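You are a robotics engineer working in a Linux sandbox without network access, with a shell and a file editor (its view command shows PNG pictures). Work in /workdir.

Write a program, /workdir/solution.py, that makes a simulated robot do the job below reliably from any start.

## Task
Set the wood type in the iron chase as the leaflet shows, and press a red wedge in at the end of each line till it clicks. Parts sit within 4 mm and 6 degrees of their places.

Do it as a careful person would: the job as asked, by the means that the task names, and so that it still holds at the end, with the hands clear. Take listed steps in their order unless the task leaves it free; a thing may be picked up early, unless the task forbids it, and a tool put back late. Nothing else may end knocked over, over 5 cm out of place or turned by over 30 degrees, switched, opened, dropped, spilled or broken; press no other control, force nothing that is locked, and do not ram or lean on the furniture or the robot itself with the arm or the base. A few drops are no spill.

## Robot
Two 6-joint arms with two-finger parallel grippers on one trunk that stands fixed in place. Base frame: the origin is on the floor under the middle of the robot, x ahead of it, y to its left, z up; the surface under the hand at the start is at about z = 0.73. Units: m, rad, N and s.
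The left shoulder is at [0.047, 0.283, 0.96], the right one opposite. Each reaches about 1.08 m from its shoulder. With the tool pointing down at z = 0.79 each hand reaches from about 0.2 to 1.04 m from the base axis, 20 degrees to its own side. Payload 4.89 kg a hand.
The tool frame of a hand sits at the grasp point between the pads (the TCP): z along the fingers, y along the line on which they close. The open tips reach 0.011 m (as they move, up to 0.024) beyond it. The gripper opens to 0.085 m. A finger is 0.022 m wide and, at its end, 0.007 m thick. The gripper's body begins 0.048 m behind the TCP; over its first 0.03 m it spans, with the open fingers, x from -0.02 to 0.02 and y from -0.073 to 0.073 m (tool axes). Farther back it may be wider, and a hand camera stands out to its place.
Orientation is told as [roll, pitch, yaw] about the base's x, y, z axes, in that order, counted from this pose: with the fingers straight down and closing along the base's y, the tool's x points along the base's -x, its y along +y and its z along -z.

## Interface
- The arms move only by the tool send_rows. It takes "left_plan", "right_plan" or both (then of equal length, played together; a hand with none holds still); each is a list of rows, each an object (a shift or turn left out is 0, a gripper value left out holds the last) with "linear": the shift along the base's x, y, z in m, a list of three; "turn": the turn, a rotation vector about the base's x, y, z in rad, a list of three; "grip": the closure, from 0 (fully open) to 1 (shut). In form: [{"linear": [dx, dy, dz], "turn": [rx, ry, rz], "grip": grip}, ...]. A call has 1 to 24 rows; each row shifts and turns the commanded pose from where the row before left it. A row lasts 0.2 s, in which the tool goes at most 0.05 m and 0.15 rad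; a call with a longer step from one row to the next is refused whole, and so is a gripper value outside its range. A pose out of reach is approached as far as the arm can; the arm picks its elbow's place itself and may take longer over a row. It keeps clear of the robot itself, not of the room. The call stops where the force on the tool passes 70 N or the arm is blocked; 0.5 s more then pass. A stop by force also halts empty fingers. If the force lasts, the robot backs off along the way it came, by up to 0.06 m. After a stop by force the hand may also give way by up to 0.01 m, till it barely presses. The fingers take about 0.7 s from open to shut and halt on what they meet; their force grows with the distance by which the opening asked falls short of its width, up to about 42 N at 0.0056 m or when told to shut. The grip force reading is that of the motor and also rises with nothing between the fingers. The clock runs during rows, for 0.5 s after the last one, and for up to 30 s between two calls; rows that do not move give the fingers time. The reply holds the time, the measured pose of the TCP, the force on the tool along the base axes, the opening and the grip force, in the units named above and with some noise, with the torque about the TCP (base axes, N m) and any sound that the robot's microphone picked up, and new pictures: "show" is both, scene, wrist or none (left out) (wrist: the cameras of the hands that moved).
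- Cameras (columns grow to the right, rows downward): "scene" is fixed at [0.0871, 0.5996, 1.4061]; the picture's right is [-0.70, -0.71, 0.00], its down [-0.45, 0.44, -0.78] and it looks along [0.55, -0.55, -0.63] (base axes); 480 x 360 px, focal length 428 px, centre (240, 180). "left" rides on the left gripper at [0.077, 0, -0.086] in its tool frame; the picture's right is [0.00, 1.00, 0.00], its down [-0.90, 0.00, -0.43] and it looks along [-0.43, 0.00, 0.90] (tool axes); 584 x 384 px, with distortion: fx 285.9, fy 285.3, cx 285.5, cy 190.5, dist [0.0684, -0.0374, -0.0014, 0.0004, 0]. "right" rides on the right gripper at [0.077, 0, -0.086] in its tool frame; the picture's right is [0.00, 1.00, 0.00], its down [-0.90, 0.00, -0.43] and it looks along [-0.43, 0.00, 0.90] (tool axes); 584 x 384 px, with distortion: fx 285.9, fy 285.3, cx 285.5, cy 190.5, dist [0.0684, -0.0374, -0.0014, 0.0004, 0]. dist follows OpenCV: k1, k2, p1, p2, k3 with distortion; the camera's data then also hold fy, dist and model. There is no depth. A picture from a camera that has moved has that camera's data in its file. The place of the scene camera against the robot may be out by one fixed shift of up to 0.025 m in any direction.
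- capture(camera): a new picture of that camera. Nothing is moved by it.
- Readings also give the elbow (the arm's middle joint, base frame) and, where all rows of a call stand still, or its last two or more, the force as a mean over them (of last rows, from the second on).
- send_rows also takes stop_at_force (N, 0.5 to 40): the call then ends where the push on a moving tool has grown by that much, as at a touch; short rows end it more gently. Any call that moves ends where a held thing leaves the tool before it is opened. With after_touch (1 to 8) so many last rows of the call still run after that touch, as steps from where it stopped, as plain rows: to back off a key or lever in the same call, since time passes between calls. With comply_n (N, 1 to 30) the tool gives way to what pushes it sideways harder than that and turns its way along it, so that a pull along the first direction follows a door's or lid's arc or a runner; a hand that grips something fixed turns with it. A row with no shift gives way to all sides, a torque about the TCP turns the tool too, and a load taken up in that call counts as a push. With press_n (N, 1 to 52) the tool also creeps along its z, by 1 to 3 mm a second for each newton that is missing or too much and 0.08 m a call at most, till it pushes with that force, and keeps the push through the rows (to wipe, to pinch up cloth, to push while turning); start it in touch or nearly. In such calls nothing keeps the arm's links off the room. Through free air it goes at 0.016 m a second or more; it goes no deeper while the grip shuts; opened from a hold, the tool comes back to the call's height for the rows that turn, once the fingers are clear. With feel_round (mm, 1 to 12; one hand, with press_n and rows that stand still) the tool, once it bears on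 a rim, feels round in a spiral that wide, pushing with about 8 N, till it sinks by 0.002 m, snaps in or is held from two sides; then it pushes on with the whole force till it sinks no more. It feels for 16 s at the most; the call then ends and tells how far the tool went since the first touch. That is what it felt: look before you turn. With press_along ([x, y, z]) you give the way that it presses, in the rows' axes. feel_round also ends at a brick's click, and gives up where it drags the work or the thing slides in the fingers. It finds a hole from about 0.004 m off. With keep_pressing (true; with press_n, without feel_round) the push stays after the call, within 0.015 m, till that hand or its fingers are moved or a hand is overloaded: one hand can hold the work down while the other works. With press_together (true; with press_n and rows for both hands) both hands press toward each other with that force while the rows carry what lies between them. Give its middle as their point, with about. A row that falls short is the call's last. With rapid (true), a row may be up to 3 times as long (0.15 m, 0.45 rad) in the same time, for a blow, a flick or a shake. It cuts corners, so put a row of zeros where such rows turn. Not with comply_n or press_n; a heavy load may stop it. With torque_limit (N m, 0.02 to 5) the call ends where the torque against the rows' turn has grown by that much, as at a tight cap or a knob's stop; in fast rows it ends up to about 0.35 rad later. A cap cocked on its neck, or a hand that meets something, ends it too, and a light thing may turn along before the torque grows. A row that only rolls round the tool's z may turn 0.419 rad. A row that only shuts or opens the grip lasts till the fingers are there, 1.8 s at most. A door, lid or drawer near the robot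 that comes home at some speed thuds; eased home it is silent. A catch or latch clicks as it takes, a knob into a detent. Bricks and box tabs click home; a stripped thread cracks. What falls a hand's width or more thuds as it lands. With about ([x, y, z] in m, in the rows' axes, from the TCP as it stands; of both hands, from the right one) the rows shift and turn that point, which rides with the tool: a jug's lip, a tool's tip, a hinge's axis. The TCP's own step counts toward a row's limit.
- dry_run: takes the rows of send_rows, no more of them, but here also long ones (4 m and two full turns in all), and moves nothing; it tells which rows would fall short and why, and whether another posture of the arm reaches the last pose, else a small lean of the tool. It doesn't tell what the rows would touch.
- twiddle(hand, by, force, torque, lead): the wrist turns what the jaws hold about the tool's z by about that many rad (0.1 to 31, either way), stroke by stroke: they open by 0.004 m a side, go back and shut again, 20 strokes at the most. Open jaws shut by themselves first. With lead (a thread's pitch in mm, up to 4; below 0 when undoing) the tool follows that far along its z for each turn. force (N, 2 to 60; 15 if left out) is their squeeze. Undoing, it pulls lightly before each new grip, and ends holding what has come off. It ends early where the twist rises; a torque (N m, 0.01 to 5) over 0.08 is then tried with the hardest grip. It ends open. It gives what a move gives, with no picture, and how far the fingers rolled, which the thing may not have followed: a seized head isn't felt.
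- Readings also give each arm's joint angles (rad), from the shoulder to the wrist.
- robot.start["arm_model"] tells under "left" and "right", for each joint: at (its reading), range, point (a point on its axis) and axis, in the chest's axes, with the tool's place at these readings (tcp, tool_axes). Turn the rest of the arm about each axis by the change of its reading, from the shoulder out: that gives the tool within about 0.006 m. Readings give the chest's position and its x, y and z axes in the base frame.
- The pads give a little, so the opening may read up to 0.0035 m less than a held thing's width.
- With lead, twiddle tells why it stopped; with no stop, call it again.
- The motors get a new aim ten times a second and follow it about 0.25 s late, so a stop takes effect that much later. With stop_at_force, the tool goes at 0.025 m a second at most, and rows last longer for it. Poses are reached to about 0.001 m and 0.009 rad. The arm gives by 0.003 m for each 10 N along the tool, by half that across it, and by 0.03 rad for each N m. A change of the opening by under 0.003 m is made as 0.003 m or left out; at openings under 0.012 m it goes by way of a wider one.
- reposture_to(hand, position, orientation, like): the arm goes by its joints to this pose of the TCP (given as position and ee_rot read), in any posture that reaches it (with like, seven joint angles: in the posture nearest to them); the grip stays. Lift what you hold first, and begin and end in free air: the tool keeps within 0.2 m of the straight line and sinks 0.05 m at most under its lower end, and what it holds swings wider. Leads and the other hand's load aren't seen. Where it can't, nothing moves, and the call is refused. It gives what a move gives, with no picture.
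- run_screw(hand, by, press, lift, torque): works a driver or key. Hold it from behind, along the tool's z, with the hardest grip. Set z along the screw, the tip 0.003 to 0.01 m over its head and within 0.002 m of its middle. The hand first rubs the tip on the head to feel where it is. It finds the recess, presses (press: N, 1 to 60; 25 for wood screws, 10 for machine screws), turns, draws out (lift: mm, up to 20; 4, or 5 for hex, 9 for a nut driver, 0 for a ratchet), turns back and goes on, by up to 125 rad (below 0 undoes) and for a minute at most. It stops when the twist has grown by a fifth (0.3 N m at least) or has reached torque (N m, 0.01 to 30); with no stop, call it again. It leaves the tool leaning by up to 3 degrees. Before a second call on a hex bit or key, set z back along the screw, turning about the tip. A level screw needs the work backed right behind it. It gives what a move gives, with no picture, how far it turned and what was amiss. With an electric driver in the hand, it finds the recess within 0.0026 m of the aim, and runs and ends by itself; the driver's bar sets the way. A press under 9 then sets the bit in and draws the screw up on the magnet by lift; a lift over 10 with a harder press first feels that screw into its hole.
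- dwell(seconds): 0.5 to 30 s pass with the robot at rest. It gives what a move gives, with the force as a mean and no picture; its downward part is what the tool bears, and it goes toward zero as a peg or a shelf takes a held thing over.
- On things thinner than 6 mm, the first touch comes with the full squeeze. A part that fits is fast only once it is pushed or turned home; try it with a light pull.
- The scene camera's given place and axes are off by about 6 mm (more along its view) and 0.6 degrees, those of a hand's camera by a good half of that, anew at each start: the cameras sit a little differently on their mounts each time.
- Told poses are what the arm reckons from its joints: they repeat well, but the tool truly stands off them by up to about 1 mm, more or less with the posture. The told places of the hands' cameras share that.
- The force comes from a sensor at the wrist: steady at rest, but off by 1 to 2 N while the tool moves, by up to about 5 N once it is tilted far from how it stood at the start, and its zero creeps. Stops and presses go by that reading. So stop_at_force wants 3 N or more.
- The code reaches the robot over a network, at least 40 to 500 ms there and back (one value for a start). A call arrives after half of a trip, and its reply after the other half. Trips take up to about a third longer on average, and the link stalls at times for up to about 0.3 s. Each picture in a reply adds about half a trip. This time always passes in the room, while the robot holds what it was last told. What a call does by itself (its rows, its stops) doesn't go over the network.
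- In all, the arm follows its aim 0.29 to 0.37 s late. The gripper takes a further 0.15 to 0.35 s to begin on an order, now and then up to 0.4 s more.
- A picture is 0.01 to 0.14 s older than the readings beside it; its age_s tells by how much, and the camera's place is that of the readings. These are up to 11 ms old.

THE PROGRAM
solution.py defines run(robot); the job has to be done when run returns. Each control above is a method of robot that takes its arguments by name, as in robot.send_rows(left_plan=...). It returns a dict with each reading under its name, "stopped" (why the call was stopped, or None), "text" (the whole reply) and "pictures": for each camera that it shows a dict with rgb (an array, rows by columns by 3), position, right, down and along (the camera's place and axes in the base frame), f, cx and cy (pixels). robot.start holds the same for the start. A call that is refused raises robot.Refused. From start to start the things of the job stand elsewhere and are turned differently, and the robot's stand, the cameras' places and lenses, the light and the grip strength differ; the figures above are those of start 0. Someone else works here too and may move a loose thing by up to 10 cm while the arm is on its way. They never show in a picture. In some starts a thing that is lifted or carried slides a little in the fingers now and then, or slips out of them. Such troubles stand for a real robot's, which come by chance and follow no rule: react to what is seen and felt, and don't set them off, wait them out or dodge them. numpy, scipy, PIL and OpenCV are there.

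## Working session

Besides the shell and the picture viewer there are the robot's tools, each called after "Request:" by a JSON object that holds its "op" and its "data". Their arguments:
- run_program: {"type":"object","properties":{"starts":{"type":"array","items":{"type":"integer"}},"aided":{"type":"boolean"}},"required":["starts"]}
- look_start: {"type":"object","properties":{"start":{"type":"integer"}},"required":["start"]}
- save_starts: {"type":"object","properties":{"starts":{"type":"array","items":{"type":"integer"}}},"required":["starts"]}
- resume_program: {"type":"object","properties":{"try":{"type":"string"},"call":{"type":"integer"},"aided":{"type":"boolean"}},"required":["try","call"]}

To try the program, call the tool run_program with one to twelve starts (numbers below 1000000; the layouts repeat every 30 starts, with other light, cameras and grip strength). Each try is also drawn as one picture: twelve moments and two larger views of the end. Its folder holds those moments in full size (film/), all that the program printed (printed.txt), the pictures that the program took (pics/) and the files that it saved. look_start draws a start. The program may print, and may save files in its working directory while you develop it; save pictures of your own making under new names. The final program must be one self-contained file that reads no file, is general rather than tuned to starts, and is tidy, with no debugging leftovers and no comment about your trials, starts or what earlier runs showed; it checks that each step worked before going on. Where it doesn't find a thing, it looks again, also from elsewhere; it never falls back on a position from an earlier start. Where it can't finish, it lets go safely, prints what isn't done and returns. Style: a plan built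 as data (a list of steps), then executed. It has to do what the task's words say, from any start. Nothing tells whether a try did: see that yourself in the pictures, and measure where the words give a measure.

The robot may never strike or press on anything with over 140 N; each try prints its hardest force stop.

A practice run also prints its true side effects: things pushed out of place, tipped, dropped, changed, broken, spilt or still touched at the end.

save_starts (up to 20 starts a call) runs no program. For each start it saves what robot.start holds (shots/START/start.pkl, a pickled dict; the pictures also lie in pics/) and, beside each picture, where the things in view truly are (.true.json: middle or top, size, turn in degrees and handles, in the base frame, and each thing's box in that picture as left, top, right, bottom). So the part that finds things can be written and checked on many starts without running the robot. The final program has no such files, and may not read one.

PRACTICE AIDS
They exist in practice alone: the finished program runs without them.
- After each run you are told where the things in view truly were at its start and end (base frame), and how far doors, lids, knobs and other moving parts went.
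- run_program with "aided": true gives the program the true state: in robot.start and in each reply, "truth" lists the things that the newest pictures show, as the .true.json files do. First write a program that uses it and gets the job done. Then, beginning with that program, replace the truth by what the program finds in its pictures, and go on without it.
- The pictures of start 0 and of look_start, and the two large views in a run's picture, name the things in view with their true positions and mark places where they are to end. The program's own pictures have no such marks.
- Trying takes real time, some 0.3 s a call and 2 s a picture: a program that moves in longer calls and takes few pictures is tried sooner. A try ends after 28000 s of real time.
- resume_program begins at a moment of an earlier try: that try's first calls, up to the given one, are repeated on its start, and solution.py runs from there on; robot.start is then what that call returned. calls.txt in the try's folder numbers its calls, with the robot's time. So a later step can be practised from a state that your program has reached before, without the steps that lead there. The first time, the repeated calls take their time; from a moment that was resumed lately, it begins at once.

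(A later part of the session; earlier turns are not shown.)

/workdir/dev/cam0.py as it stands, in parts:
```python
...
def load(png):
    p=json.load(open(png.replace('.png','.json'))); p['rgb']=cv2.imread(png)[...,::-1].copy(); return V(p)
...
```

View /workdir/tmp/a.png

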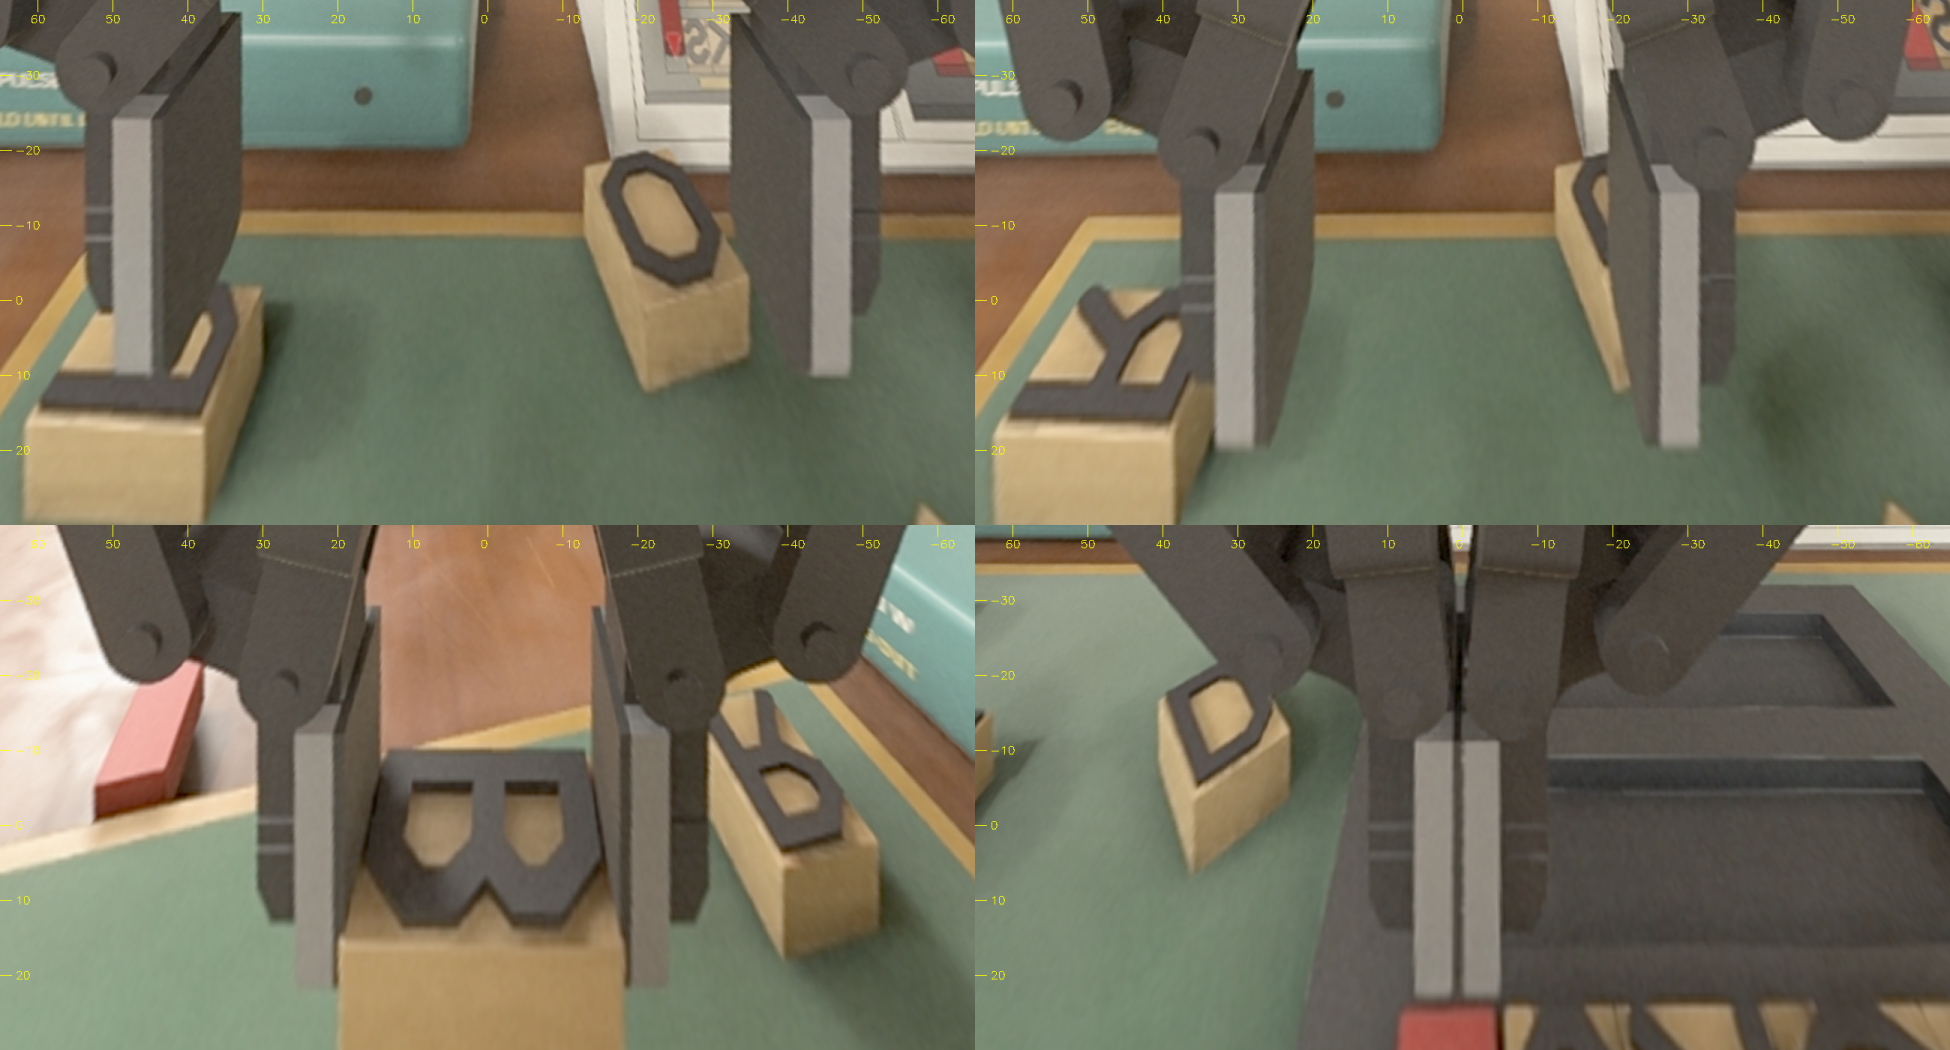

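```bash
cd /workdir; ls; ls dev runs tmp | head -100; cat dev/base1.py; cat dev/cam0.py; cat dev/show.py
```

```text
dev
pics
runs
shots
solution.py
start0
tmp
dev:
base0.py
base1.py
cam0.py
chk1.py
chk2.py
chk3.py
chk4.py
chk5.py
show.py

runs:
003_start10
004_start0
005_start0
006_start0
007_start0

tmp:
a.png
b.png
c.png
left.png
m0.png
m1.png
m2.png
right.png
scene.png
import numpy as np, cv2, pickle, time
from scipy.spatial.transform import Rotation as Rot
np.set_printoptions(precision=4,suppress=True,linewidth=200)
R0=np.diag([-1.,1.,-1.])
CAM=np.array([0.077,0,-0.086])
def rot(roll=0,pitch=0,yaw=0): return Rot.from_euler('xyz',[roll,pitch,yaw]).as_matrix()@R0
LOG=[]
def G(gap): return 1-gap/0.0852
class Arm:
    def __init__(s,robot,side):
        s.robot=robot; s.side=side; s.upd(robot.start); s.cp=s.p.copy(); s.cR=s.R.copy()
    def upd(s,r):
        s.r=r; s.p=np.array(r[s.side+'_position']); s.R=rot(*r[s.side+'_ee_rot'])
    def rep(s,tag=''):
        r=s.r
        print('t=%.1f'%r['time_s'],s.side,tag,'err',np.round((s.p-s.cp)*1000,1),np.round(Rot.from_matrix(s.R@s.cR.T).as_rotvec()*1000,0),'p',s.p,'F',r[s.side+'_wrist_force'],'T',r[s.side+'_wrist_torque'],'gap',r[s.side+'_finger_gap'],r[s.side+'_grasp_force'],[l[:150] for l in r['text'].split('\n') if not l.startswith(('left_','right_','time_s','chest','left joints','right joints'))])
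    def move(s,p=None,R=None,grip=None,step=0.045,extra=0,tag='',**kw):
        p=s.cp if p is None else np.array(p,float); R=s.cR if R is None else R
        d=p-s.cp; w=Rot.from_matrix(R@s.cR.T).as_rotvec()
        n=int(max(1,np.ceil(np.linalg.norm(d)/step),np.ceil(np.linalg.norm(w)/0.14)))
        rows=[{'linear':list(d/n),'turn':list(w/n)} for _ in range(n)]+[{'linear':[0,0,0]}]*extra
        if grip is not None: rows[0]=dict(rows[0],grip=grip)
        while rows:
            r=s.robot.send_rows(**{s.side+'_plan':rows[:24]},**kw); rows=rows[24:]
            s.upd(r)
            if r['stopped']: break
        if r['stopped'] and np.linalg.norm(d)>0:
            u=d/np.linalg.norm(d); p=s.cp+u*((s.p-s.cp)@u)
        s.cp=p.copy(); s.cR=R
        s.rep(tag)
        return r
    def by(s,d,**kw): return s.move(s.cp+np.array(d),**kw)
    def snap(s,tag):
        r=s.robot.capture(camera=s.side)
        LOG.append((tag,s.side,r,s.p.copy(),s.R.copy(),s.r[s.side+'_finger_gap']))
        return r
    def cam_to(s,c,R,**kw):
        return s.move(np.array(c)-R@CAM,R,**kw)
def dump(): pickle.dump(LOG,open('log.pkl','wb'))
import numpy as np, cv2, json, pickle
from scipy.spatial.transform import Rotation as Rot
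from scipy.optimize import least_squares
np.set_printoptions(precision=4,suppress=True,linewidth=200)
class V:
    def __init__(s,p):
        s.rgb=p['rgb']; s.c0=np.array(p['position'],float); A=np.array([p['right'],p['down'],p['along']],float).T
        u,_,vt=np.linalg.svd(A); s.A0=u@vt
        s.K=np.array([[p['f'],0,p['cx']],[0,p.get('fy',p['f']),p['cy']],[0,0,1.]]); s.d=np.array(p.get('dist',[0]*5),float)
        s.set(np.zeros(6))
    def set(s,m):
        s.c=s.c0+s.A0@m[:3]; s.A=s.A0@Rot.from_rotvec(m[3:]).as_matrix()
    def proj(s,P):
        q=(np.asarray(P,float)-s.c)@s.A; x=q[...,0]/q[...,2]; y=q[...,1]/q[...,2]; r=x*x+y*y
        k1,k2,p1,p2,k3=s.d; g=1+r*(k1+r*(k2+r*k3))
        return np.stack([s.K[0,0]*(x*g+2*p1*x*y+p2*(r+2*x*x))+s.K[0,2], s.K[1,1]*(y*g+p1*(r+2*y*y)+2*p2*x*y)+s.K[1,2]],-1)
    def ray(s,uv):
        n=cv2.undistortPoints(np.asarray(uv,float).reshape(-1,1,2),s.K,s.d).reshape(-1,2)
        return np.c_[n,np.ones(len(n))]@s.A.T
    def back(s,uv,z):
        r=s.ray(uv); return s.c+r*((z-s.c[2])/r[:,2])[:,None]
    def ortho(s,x0,x1,y0,y1,z,res):
        xs=np.arange(x1,x0,-res); ys=np.arange(y1,y0,-res)
        P=np.stack(np.broadcast_arrays(xs[:,None],ys[None,:],z),-1)
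        uv=s.proj(P).astype(np.float32)
        return cv2.remap(s.rgb,uv[...,0],uv[...,1],cv2.INTER_CUBIC)
def load(png):
    p=json.load(open(png.replace('.png','.json'))); p['rgb']=cv2.imread(png)[...,::-1].copy(); return V(p)
def tri(views,uvs):
    A=np.zeros((3,3));b=np.zeros(3)
    for v,uv in zip(views,uvs):
        r=v.ray([uv])[0]; r/=np.linalg.norm(r); M=np.eye(3)-np.outer(r,r); A+=M; b+=M@v.c
    return np.linalg.solve(A,b)
import sys,cv2,numpy as np
def sheet(files,out,cols=2,sc=1.6,flip=True):
    ims=[]
    for f in files:
        im=cv2.imread(f)
        if flip and 'scene' not in f and 'film' not in f: im=im[::-1,::-1]
        im=cv2.resize(im,None,fx=sc,fy=sc,interpolation=cv2.INTER_CUBIC)
        cv2.putText(im,f.split('/')[-1],(5,20),0,0.6,(0,255,255),1)
        ims.append(im)
    h=max(i.shape[0] for i in ims); w=max(i.shape[1] for i in ims)
    ims=[cv2.copyMakeBorder(i,0,h-i.shape[0],0,w-i.shape[1],0) for i in ims]
    while len(ims)%cols: ims.append(ims[0]*0)
    cv2.imwrite(out,np.vstack([np.hstack(ims[i:i+cols]) for i in range(0,len(ims),cols)]))
if __name__=='__main__':
    sheet(sys.argv[4:],sys.argv[1],int(sys.argv[2]),float(sys.argv[3]))
```

View /workdir/start0/pics/000_scene.png

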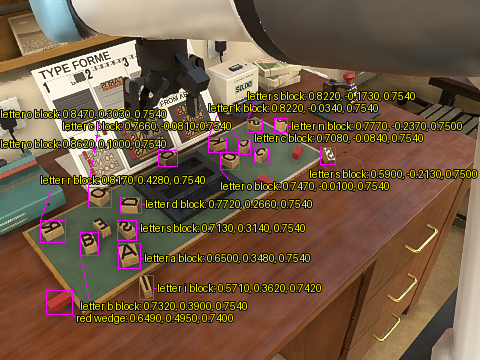

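```bash
cd /workdir; ls runs/004_start0/pics | grep png | tr '\n' ' '; echo; ls runs/007_start0/pics | grep png | tr '\n' ' '; python3 dev/show.py tmp/a.png 2 1.5 shots/0/pics/000_left.png shots/0/pics/000_right.png runs/004_start0/pics/014_left.png runs/004_start0/pics/027_left.png runs/004_start0/pics/035_right.png runs/004_start0/pics/021_left.png; cat solution.py | sed -n 50,140p
```

```text
000_left.png 000_right.png 000_scene.png 002_left.png 004_left.png 007_left.png 009_left.png 011_left.png 014_left.png 016_left.png 018_left.png 021_left.png 025_left.png 027_left.png 030_left.png 032_left.png 035_right.png 037_right.png 039_right.png 
135_left.png 139_left.png 147_left.png 155_left.png 158_left.png 160_left.png 162_left.png 164_left.png 166_left.png 168_left.png 171_left.png 173_left.png 175_left.png 178_right.png 181_right.png 183_right.png 185_right.png 187_right.png 189_right.png 192_right.png 194_right.png 196_right.png 198_right.png 200_right.png         if L.p[2]>z+0.002:
            L.by([0,0,-0.002],extra=3,tag='load')
            L.by([-np.sign(dx)*0.003,0,0],step=0.0003,extra=1,tag='slide')
            L.move([L.cp[0],0.09,z-0.004],step=0.002,stop_at_force=6,tag='insert2')
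    for dx in (1.5,-2.5):
        print('== feel dx',dx)
        L.by([0,0,0.013])
        L.move([X+dx/1000,0.09,z+0.010],extra=1)
        r=robot.send_rows(left_plan=[{'linear':[0,0,0]}]*3,press_n=8,feel_round=4); L.upd(r); L.rep('feel'); print(r['text'].split('\n')[0], r['stopped']); L.cp=L.p.copy()
        L.snap('feel')
    L.by([0,0,0.013]); L.move([X,0.09,z+0.013]); L.move([X,0.09,z-0.004],step=0.002,stop_at_force=6,tag='insert')
    L.by([0,0,0.001])
    L.by([0,-0.05,0],step=0.002,stop_at_force=5,tag='slide')
    L.by([0,-0.02,0],step=0.001,stop_at_force=30,tag='slide hard'); L.snap('hard')
    L.by([0,0.003,0]); L.move(grip=G(0.044)); L.by([0,0,0.05]); L.move(grip=0)
    L.move([0.7,0.2,0.85],rot(0,0,0))
    def around(A,x,y,z,tag):
        A.cam_to([x-0.005,y,z+0.125],rot(0,0.05,0)); A.snap(tag)
    for n,x,y,z in [('A',0.65,0.348,0.765),('R',0.817,0.428,0.765),('D',0.772,0.266,0.765),('S',0.713,0.314,0.765),('E',0.755,0.345,0.765),('I',0.571,0.362,0.765),('B',0.69,0.06,0.771),('W',0.649,0.495,0.75)]:
        if n=='R': L.cam_to([x-0.03,y,z+0.14],rot(0,0.0,0)); L.snap(n)
        else: around(L,x,y,z,n)
    L.cam_to([0.649,0.60,0.85],rot(0,-0.35,-np.pi/2)); L.snap('Wend')
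    L.cam_to([0.649,0.60,0.82],rot(0,-0.6,-np.pi/2)); L.snap('Wend')
    L.move([0.5,0.45,0.95],rot(0,0,0))
    for c,R in [([0.70,0.125,0.92],rot(0,0.1,0)),([0.745,0.17,0.90],rot(0,0,-np.pi/2)),([0.745,0.12,0.90],rot(0,0,0)),([0.745,0.08,0.90],rot(0,0,np.pi/2))]:
        Rr.cam_to(c,R); Rr.snap('chase')
    for n,x,y,z in [('O',0.747,-0.01,0.765),('C',0.708,-0.084,0.765),('C',0.766,-0.081,0.765),('K',0.80,-0.034,0.775),('N',0.777,-0.237,0.77),('W',0.62,-0.15,0.765),('W',0.6,-0.03,0.765)]:
        around(Rr,x,y,z,n)
    dump()
```

View /workdir/tmp/a.png

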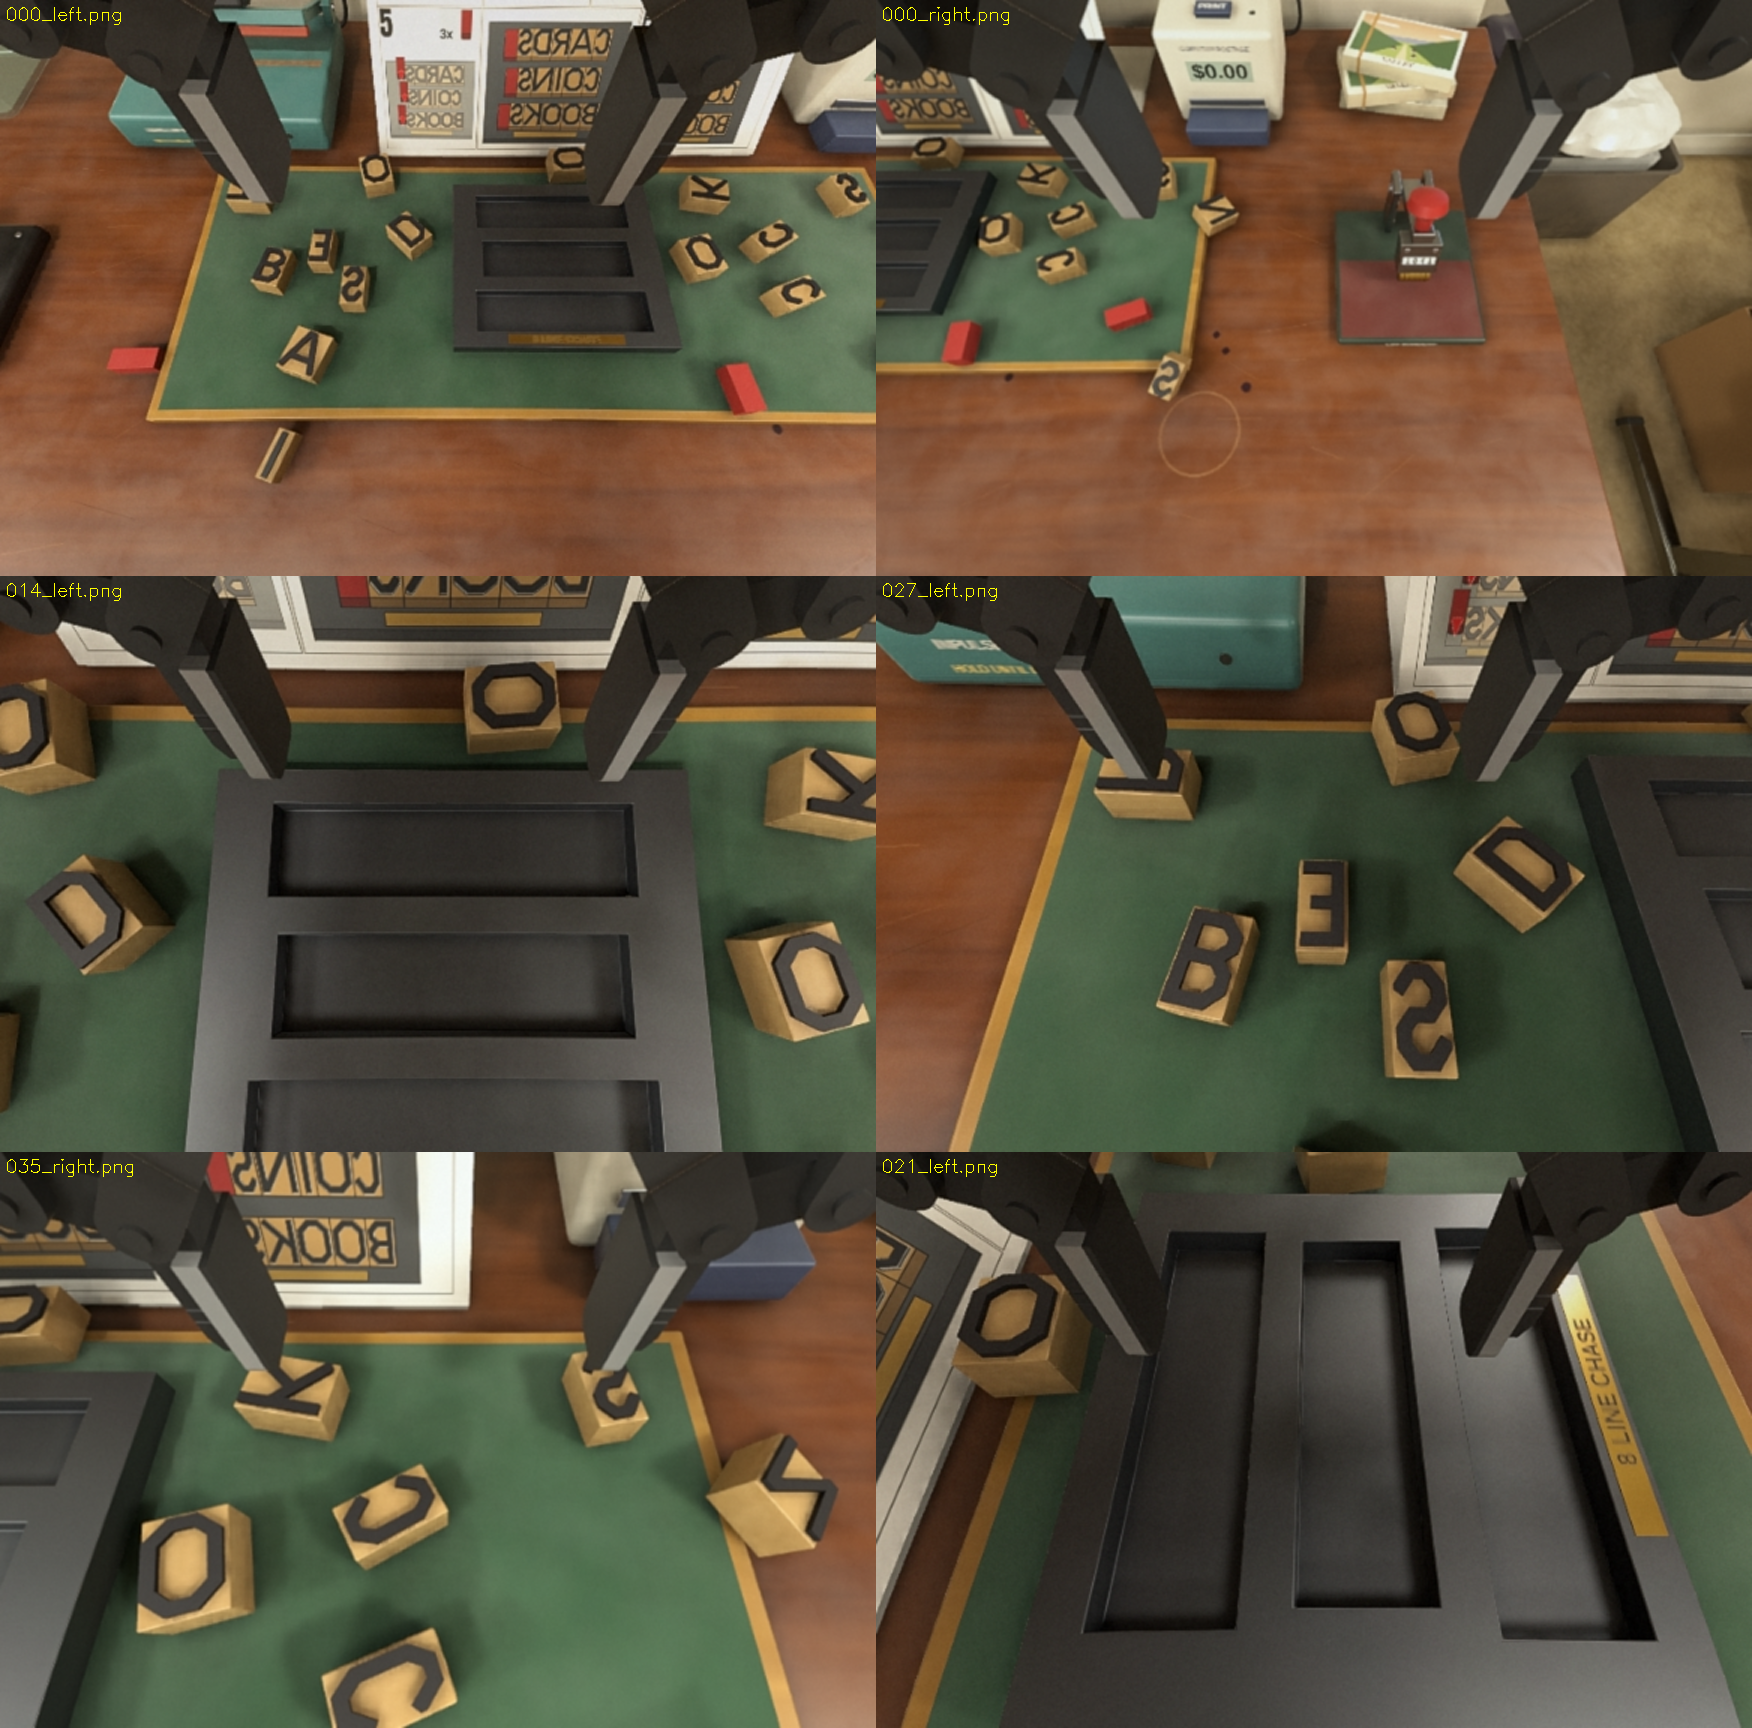

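```bash
cd /workdir; python3 dev/show.py tmp/a.png 4 0.85 $(for i in 1 2 3 4 5 6 7 8 9 10 11 12 13 14 15 16 17 18 19 20; do cp shots/$i/pics/000_left.png tmp/s${i}_l.png; echo tmp/s${i}_l.png; done); cat shots/3/pics/000_left.true.json | head -c 900; python3 - <<'E'
import json,glob,pickle,numpy as np
for i in range(30):
    t=json.load(open(f'/workdir/shots/{i}/pics/000_scene.true.json'))
    t=t if isinstance(t,list) else t.get('things',t)
    s=pickle.load(open(f'/workdir/shots/{i}/start.pkl','rb'))
    if i==0: print(t[0]); print(s.keys())
    print(i,s['left_position'],s['right_position'],s['left_ee_rot'],s['right_ee_rot'])
E
```

```text
{"time_s": 0.0, "things": [{"name": "letter c block", "centre": [0.763, -0.208, 0.754], "size": [0.022, 0.038, 0.023], "yaw": -22.0, "tilt": 0, "foot_top_z": [0.742, 0.765], "box": [66, 228, 105, 255]}, {"name": "letter a block", "centre": [0.623, 0.301, 0.754], "size": [0.033, 0.038, 0.023], "yaw": 37.0, "tilt": 0, "foot_top_z": [0.742, 0.765], "box": [436, 127, 485, 170]}, {"name": "letter r block", "centre": [0.789, 0.445, 0.754], "size": [0.026, 0.038, 0.023], "yaw": 97.0, "tilt": 0, "foot_top_z": [0.742, 0.765], "box": [513, 240, 547, 270]}, {"name": "letter d block", "centre": [0.724, 0.271, 0.754], "size": [0.027, 0.038, 0.023], "yaw": 28.0, "tilt": 0, "foot_top_z": [0.742, 0.765], "box": [400, 201, 438, 234]}, {"name": "letter s block", "centre": [0.55, -0.203, 0.754], "size": [0.021, 0.038, 0.023], "yaw": -30.0, "tilt": 0, "foot_top_z": [0.742, 0.765], "box": [8, 68, 60, 104]}, {'name': 'letter c block', 'centre': [0.708, -0.084, 0.754], 'size': [0.022, 0.038, 0.023], 'yaw': 21.0, 'tilt': 0, 'foot_top_z': [0.742, 0.765], 'box': [254, 147, 268, 163]}
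dict_keys(['stopped', 'text', 'time_s', 'left_position', 'left_ee_rot', 'left_wrist_force', 'left_wrist_torque', 'left_finger_gap', 'left_grasp_force', 'left_joint angles', 'left_elbow', 'right_position', 'right_ee_rot', 'right_wrist_force', 'right_wrist_torque', 'right_finger_gap', 'right_grasp_force', 'right_joint angles', 'right_elbow', 'chest position', 'chest axes', 'pictures', 'arm_model'])
0 [0.6227, 0.2326, 1.0268] [0.5625, -0.356, 1.0723] [0.0, 0.0, 0.0] [0.0, -0.002, 0.0]
1 [0.6191, 0.1301, 0.9888] [0.534, -0.3005, 1.008] [0.0, 0.0, 0.0] [-0.002, 0.0, 0.0]
2 [0.538, 0.1571, 1.0587] [0.6583, -0.4614, 1.007] [-0.002, -0.002, 0.002] [0.0, 0.0, -0.002]
3 [0.5913, 0.0797, 1.0239] [0.5848, -0.3234, 1.0774] [0.0, 0.0, -0.002] [0.0, 0.0, 0.0]
4 [0.6089, 0.2384, 1.0252] [0.698, -0.2447, 1.0183] [0.0, 0.0, 0.0] [-0.002, 0.0, 0.0]
5 [0.6353, 0.2061, 1.0313] [0.5906, -0.3051, 1.0281] [0.0, -0.002, -0.002] [0.0, 0.0, 0.0]
6 [0.551, 0.0996, 1.0371] [0.5186, -0.4098, 1.0851] [-0.002, 0.0, 0.0] [-0.003, 0.0, 0.0]
7 [0.5224, 0.2039, 1.0576] [0.6963, -0.2897, 1.038] [0.0, 0.0, 0.0] [0.0, -0.002, 0.0]
8 [0.5886, 0.1959, 1.0318] [0.6348, -0.3253, 0.992] [0.0, 0.0, 0.0] [0.0, 0.0, 0.0]
9 [0.5812, 0.229, 1.087] [0.5193, -0.2114, 1.0384] [-0.002, -0.002, -0.002] [0.0, 0.0, -0.001]
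10 [0.5982, 0.1371, 1.0809] [0.5929, -0.3302, 1.066] [0.0, 0.0, -0.002] [0.0, 0.0, 0.0]
11 [0.6849, 0.2951, 1.0664] [0.5904, -0.2712, 0.9973] [0.0, 0.0, -0.002] [0.0, 0.0, 0.0]
12 [0.6279, 0.2304, 1.0212] [0.4969, -0.2589, 1.0419] [0.0, -0.002, 0.0] [0.0, 0.0, 0.0]
13 [0.6387, 0.2885, 1.0307] [0.6832, -0.3092, 0.9989] [0.0, 0.0, -0.002] [0.0, -0.002, -0.002]
14 [0.5258, 0.3349, 1.0269] [0.5449, -0.1312, 1.0599] [0.0, -0.002, 0.0] [0.0, -0.002, -0.002]
15 [0.5555, 0.2363, 1.0743] [0.5841, -0.3147, 1.0495] [0.0, 0.0, -0.002] [0.0, 0.0, 0.0]
16 [0.5543, 0.0829, 0.9967] [0.639, -0.3982, 1.0107] [0.0, 0.0, 0.002] [-0.002, 0.0, 0.0]
17 [0.6874, 0.242, 1.0208] [0.5845, -0.2604, 0.9809] [0.0, 0.0, 0.0] [0.0, 0.0, 0.0]
18 [0.5509, 0.107, 1.0864] [0.5325, -0.4461, 1.0613] [-0.002, 0.0, 0.001] [-0.002, 0.0, 0.0]
19 [0.5442, 0.1338, 1.0057] [0.5307, -0.3064, 1.0565] [0.0, 0.0, 0.002] [0.0, -0.002, 0.003]
20 [0.5217, 0.205, 1.0493] [0.6268, -0.2294, 1.0108] [0.0, 0.0, 0.0] [0.0, 0.0, -0.002]
21 [0.5347, 0.1683, 1.089] [0.5688, -0.2152, 1.0606] [0.0, 0.0, 0.0] [0.0, 0.0, -0.002]
22 [0.5266, 0.192, 1.0469] [0.7017, -0.3788, 1.0511] [0.0, 0.0, 0.0] [0.001, -0.004, 0.002]
23 [0.553, 0.0894, 1.0421] [0.6429, -0.4844, 0.9919] [0.0, 0.0, 0.0] [0.0, -0.002, -0.002]
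24 [0.6075, 0.1412, 1.0124] [0.5294, -0.3075, 1.0038] [0.0, 0.0, 0.0] [0.0, 0.0, 0.0]
25 [0.5476, 0.1193, 1.0173] [0.6795, -0.4316, 1.0861] [0.0, 0.0, 0.0] [0.0, 0.0, 0.0]
26 [0.5398, 0.151, 0.9976] [0.5498, -0.347, 1.0869] [0.0, 0.0, 0.0] [0.0, 0.0, 0.0]
27 [0.5564, 0.2237, 1.0334] [0.5794, -0.2361, 0.9992] [0.0, 0.002, 0.0] [0.0, 0.0, -0.002]
28 [0.554, 0.0835, 1.051] [0.5455, -0.3644, 1.0422] [0.0, 0.0, 0.0] [0.0, 0.0, 0.0]
29 [0.674, 0.2748, 1.047] [0.5362, -0.3585, 1.0333] [0.0, 0.0, 0.0] [0.0, 0.0, 0.0]
```

View /workdir/tmp/a.png

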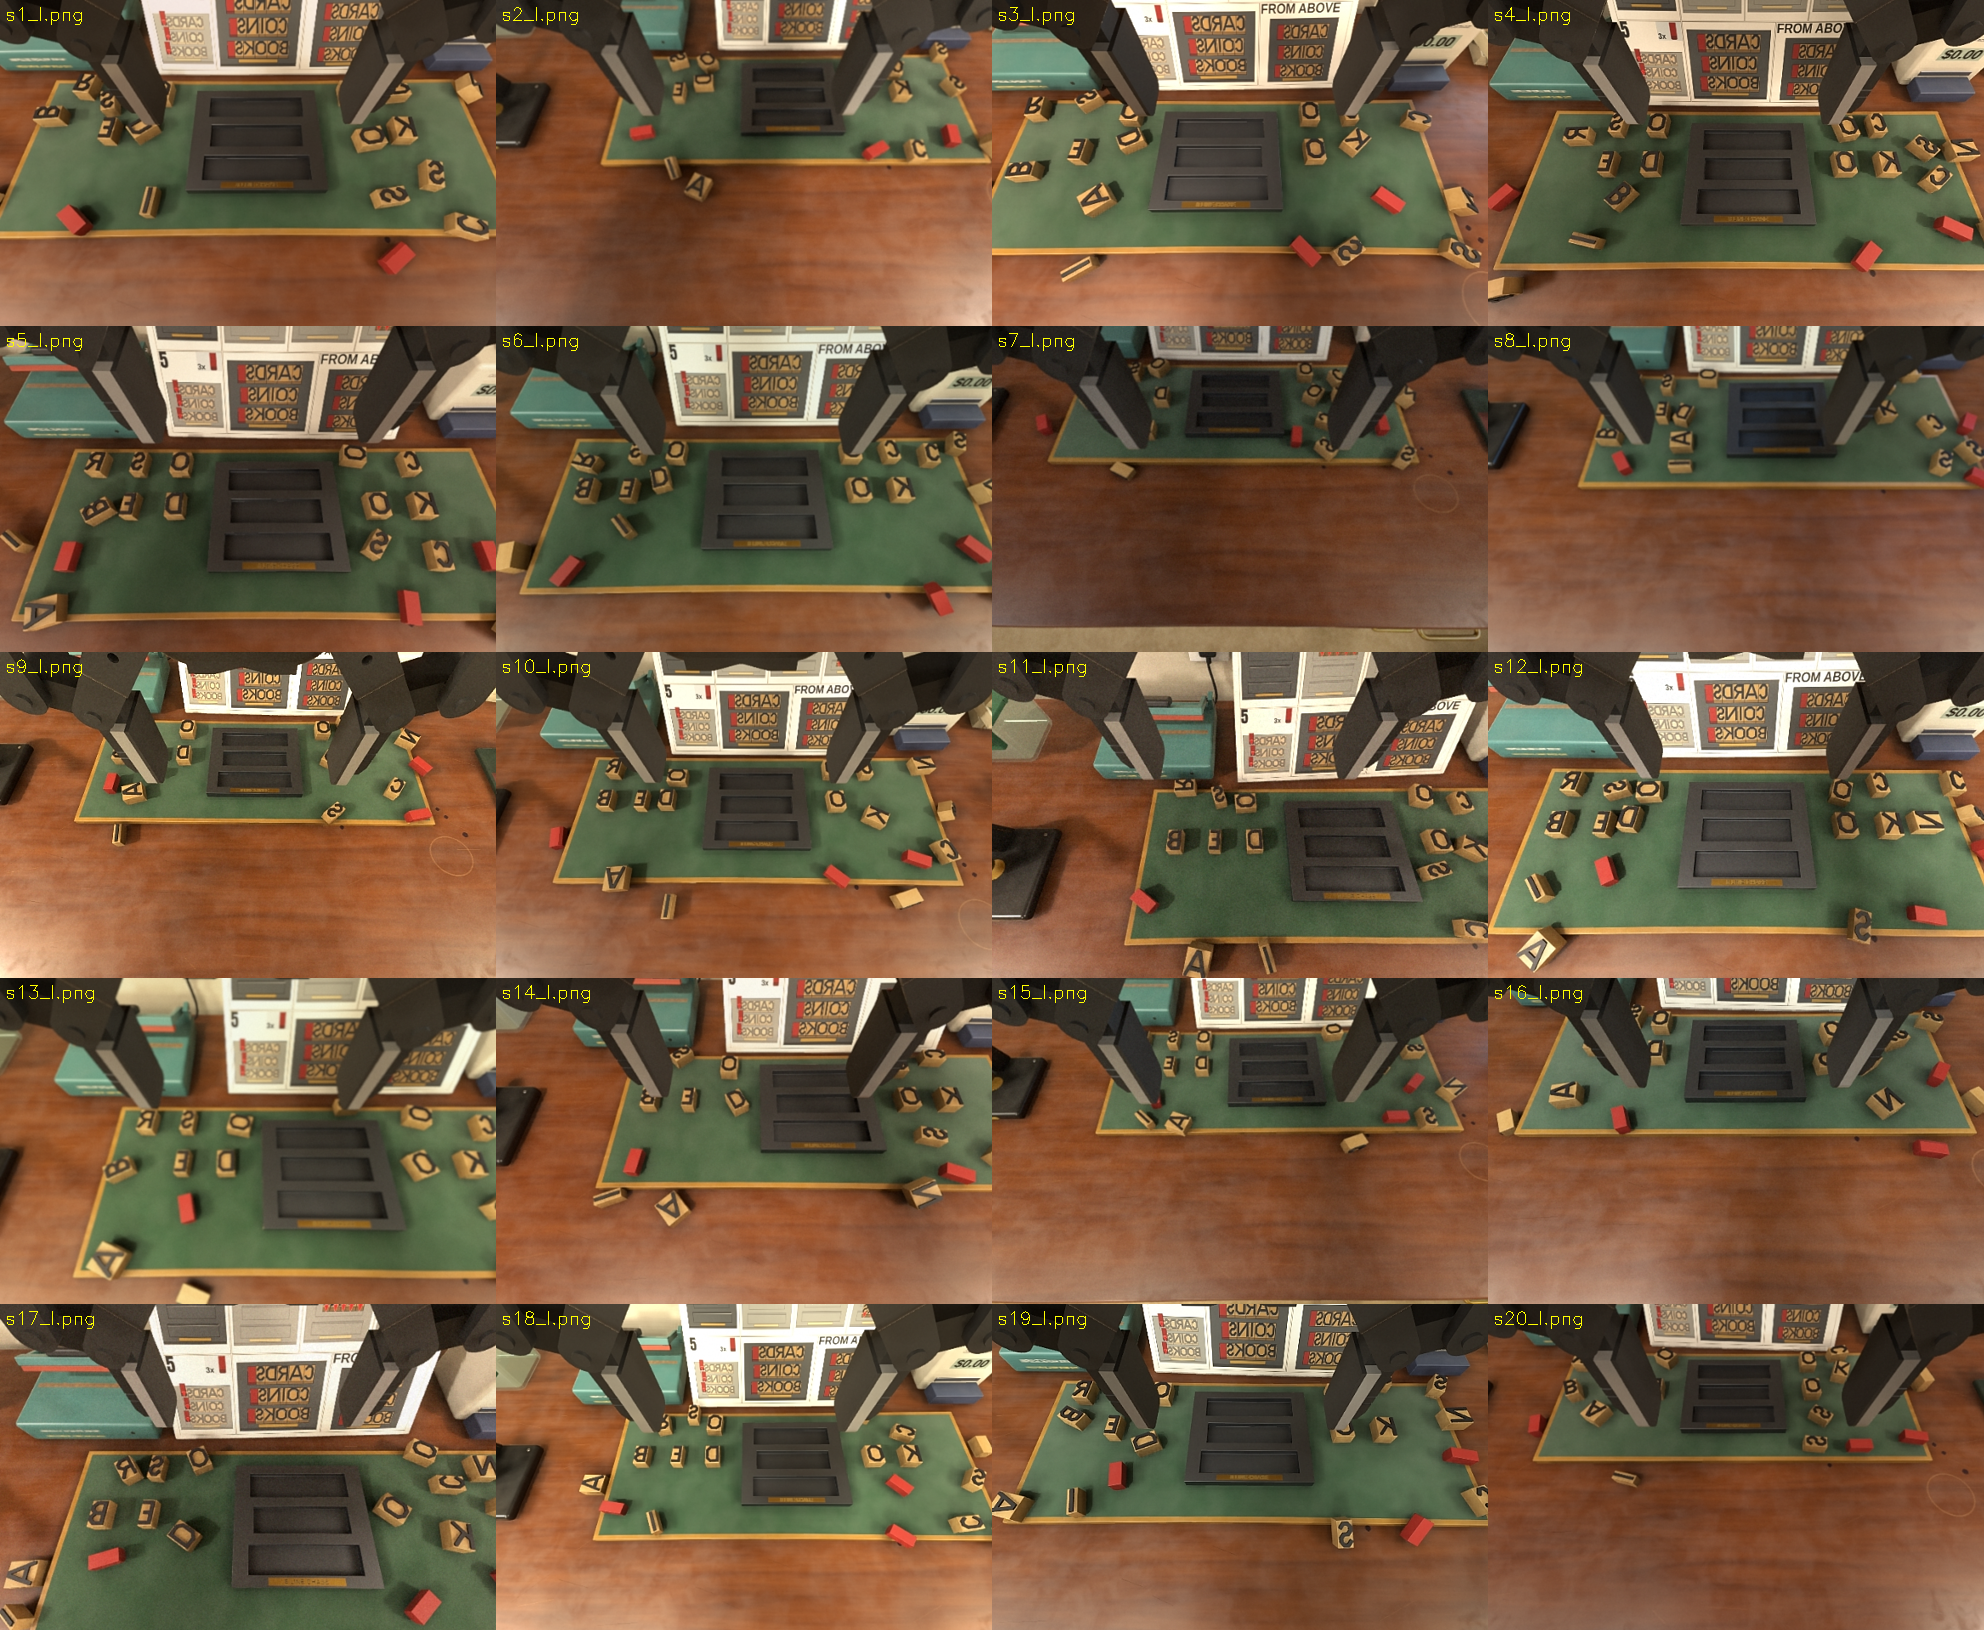

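```bash
cd /workdir; ls runs/006_start0/pics | grep png | tr '\n' ' '; python3 dev/show.py tmp/a.png 2 1.7 runs/005_start0/pics/053_left.png runs/005_start0/pics/055_left.png runs/005_start0/pics/061_left.png runs/005_start0/pics/063_left.png runs/007_start0/pics/181_right.png runs/007_start0/pics/185_right.png; python3 -c "
import pickle,numpy as np
s=pickle.load(open('shots/0/start.pkl','rb'))
for k in ('left','right'):
    m=s['arm_model'][k]
    print(k, m if not isinstance(m,dict) else '')
    if isinstance(m,dict):
        for a,b in m.items(): print('  ',a,b)
"
```

```text
000_left.png 000_right.png 000_scene.png 005_left.png 010_left.png 015_left.png 032_left.png 038_left.png 043_left.png 049_left.png 054_left.png 061_left.png 066_left.png 071_left.png 076_left.png 083_left.png 088_left.png 093_left.png 098_left.png 104_left.png 108_left.png 113_left.png 118_left.png 124_left.png 128_left.png 133_left.png 135_left.png 138_left.png 140_left.png 143_left.png 164_left.png 166_left.png left 
   at [0.09285, 0.23684, 0.0, 1.60361, 1.84062, 1.57062, 0.09285]
   range [[-2.96706, 2.96706], [-1.65806, 1.95477], [0.0, 0.0], [0.03491, 2.86234], [-1.15192, 4.76475], [-2.96706, 2.96706], [-3.05433, 3.05433]]
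   point [[0.06, 0.42, 0.0], [0.0472, 0.2826, 0.0], [0.0472, 0.2826, 0.0], [0.1587, 0.4038, 0.4131], [0.5349, 0.3687, 0.3087], [0.5231, 0.2423, 0.3087], [0.6227, 0.233, 0.2087]]
   axis [[0.0, 0.0, -1.0], [0.0928, 0.9957, 0.0], [0.0, 0.0, 0.0], [0.0928, 0.9957, 0.0], [-0.0928, -0.9957, 0.0], [0.9957, -0.0928, 0.0002], [-0.0001, 0.0002, 1.0]]
   slides [False, False, False, False, False, False, False]
   tcp [0.6227, 0.2329, 0.0667]
   tool_axes [[-1.0, 0.0001, -0.0001], [0.0001, 1.0, -0.0002], [0.0001, -0.0002, -1.0]]
right 
   at [-0.14032, 0.00628, 0.0, 1.74603, 1.75336, 1.57115, -0.14015]
   range [[-2.96706, 2.96706], [-1.65806, 1.95477], [0.0, 0.0], [0.03491, 2.86234], [-1.15192, 4.76475], [-2.96706, 2.96706], [-3.05433, 3.05433]]
   point [[0.06, -0.42, 0.0], [0.0793, -0.2834, 0.0], [0.0793, -0.2834, 0.0], [0.0636, -0.4134, 0.425], [0.4454, -0.4674, 0.3542], [0.4632, -0.3416, 0.3542], [0.5623, -0.3556, 0.2543]]
   axis [[0.0, 0.0, 1.0], [0.1399, 0.9902, 0.0], [0.0, 0.0, 0.0], [0.1399, 0.9902, 0.0], [-0.1399, -0.9902, 0.0], [-0.9902, 0.1399, -0.0009], [0.0009, -0.0004, -1.0]]
   slides [False, False, False, False, False, False, False]
   tcp [0.5624, -0.3557, 0.1122]
   tool_axes [[-1.0, 0.0002, -0.0009], [0.0002, 1.0, -0.0004], [0.0009, -0.0004, -1.0]]
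```

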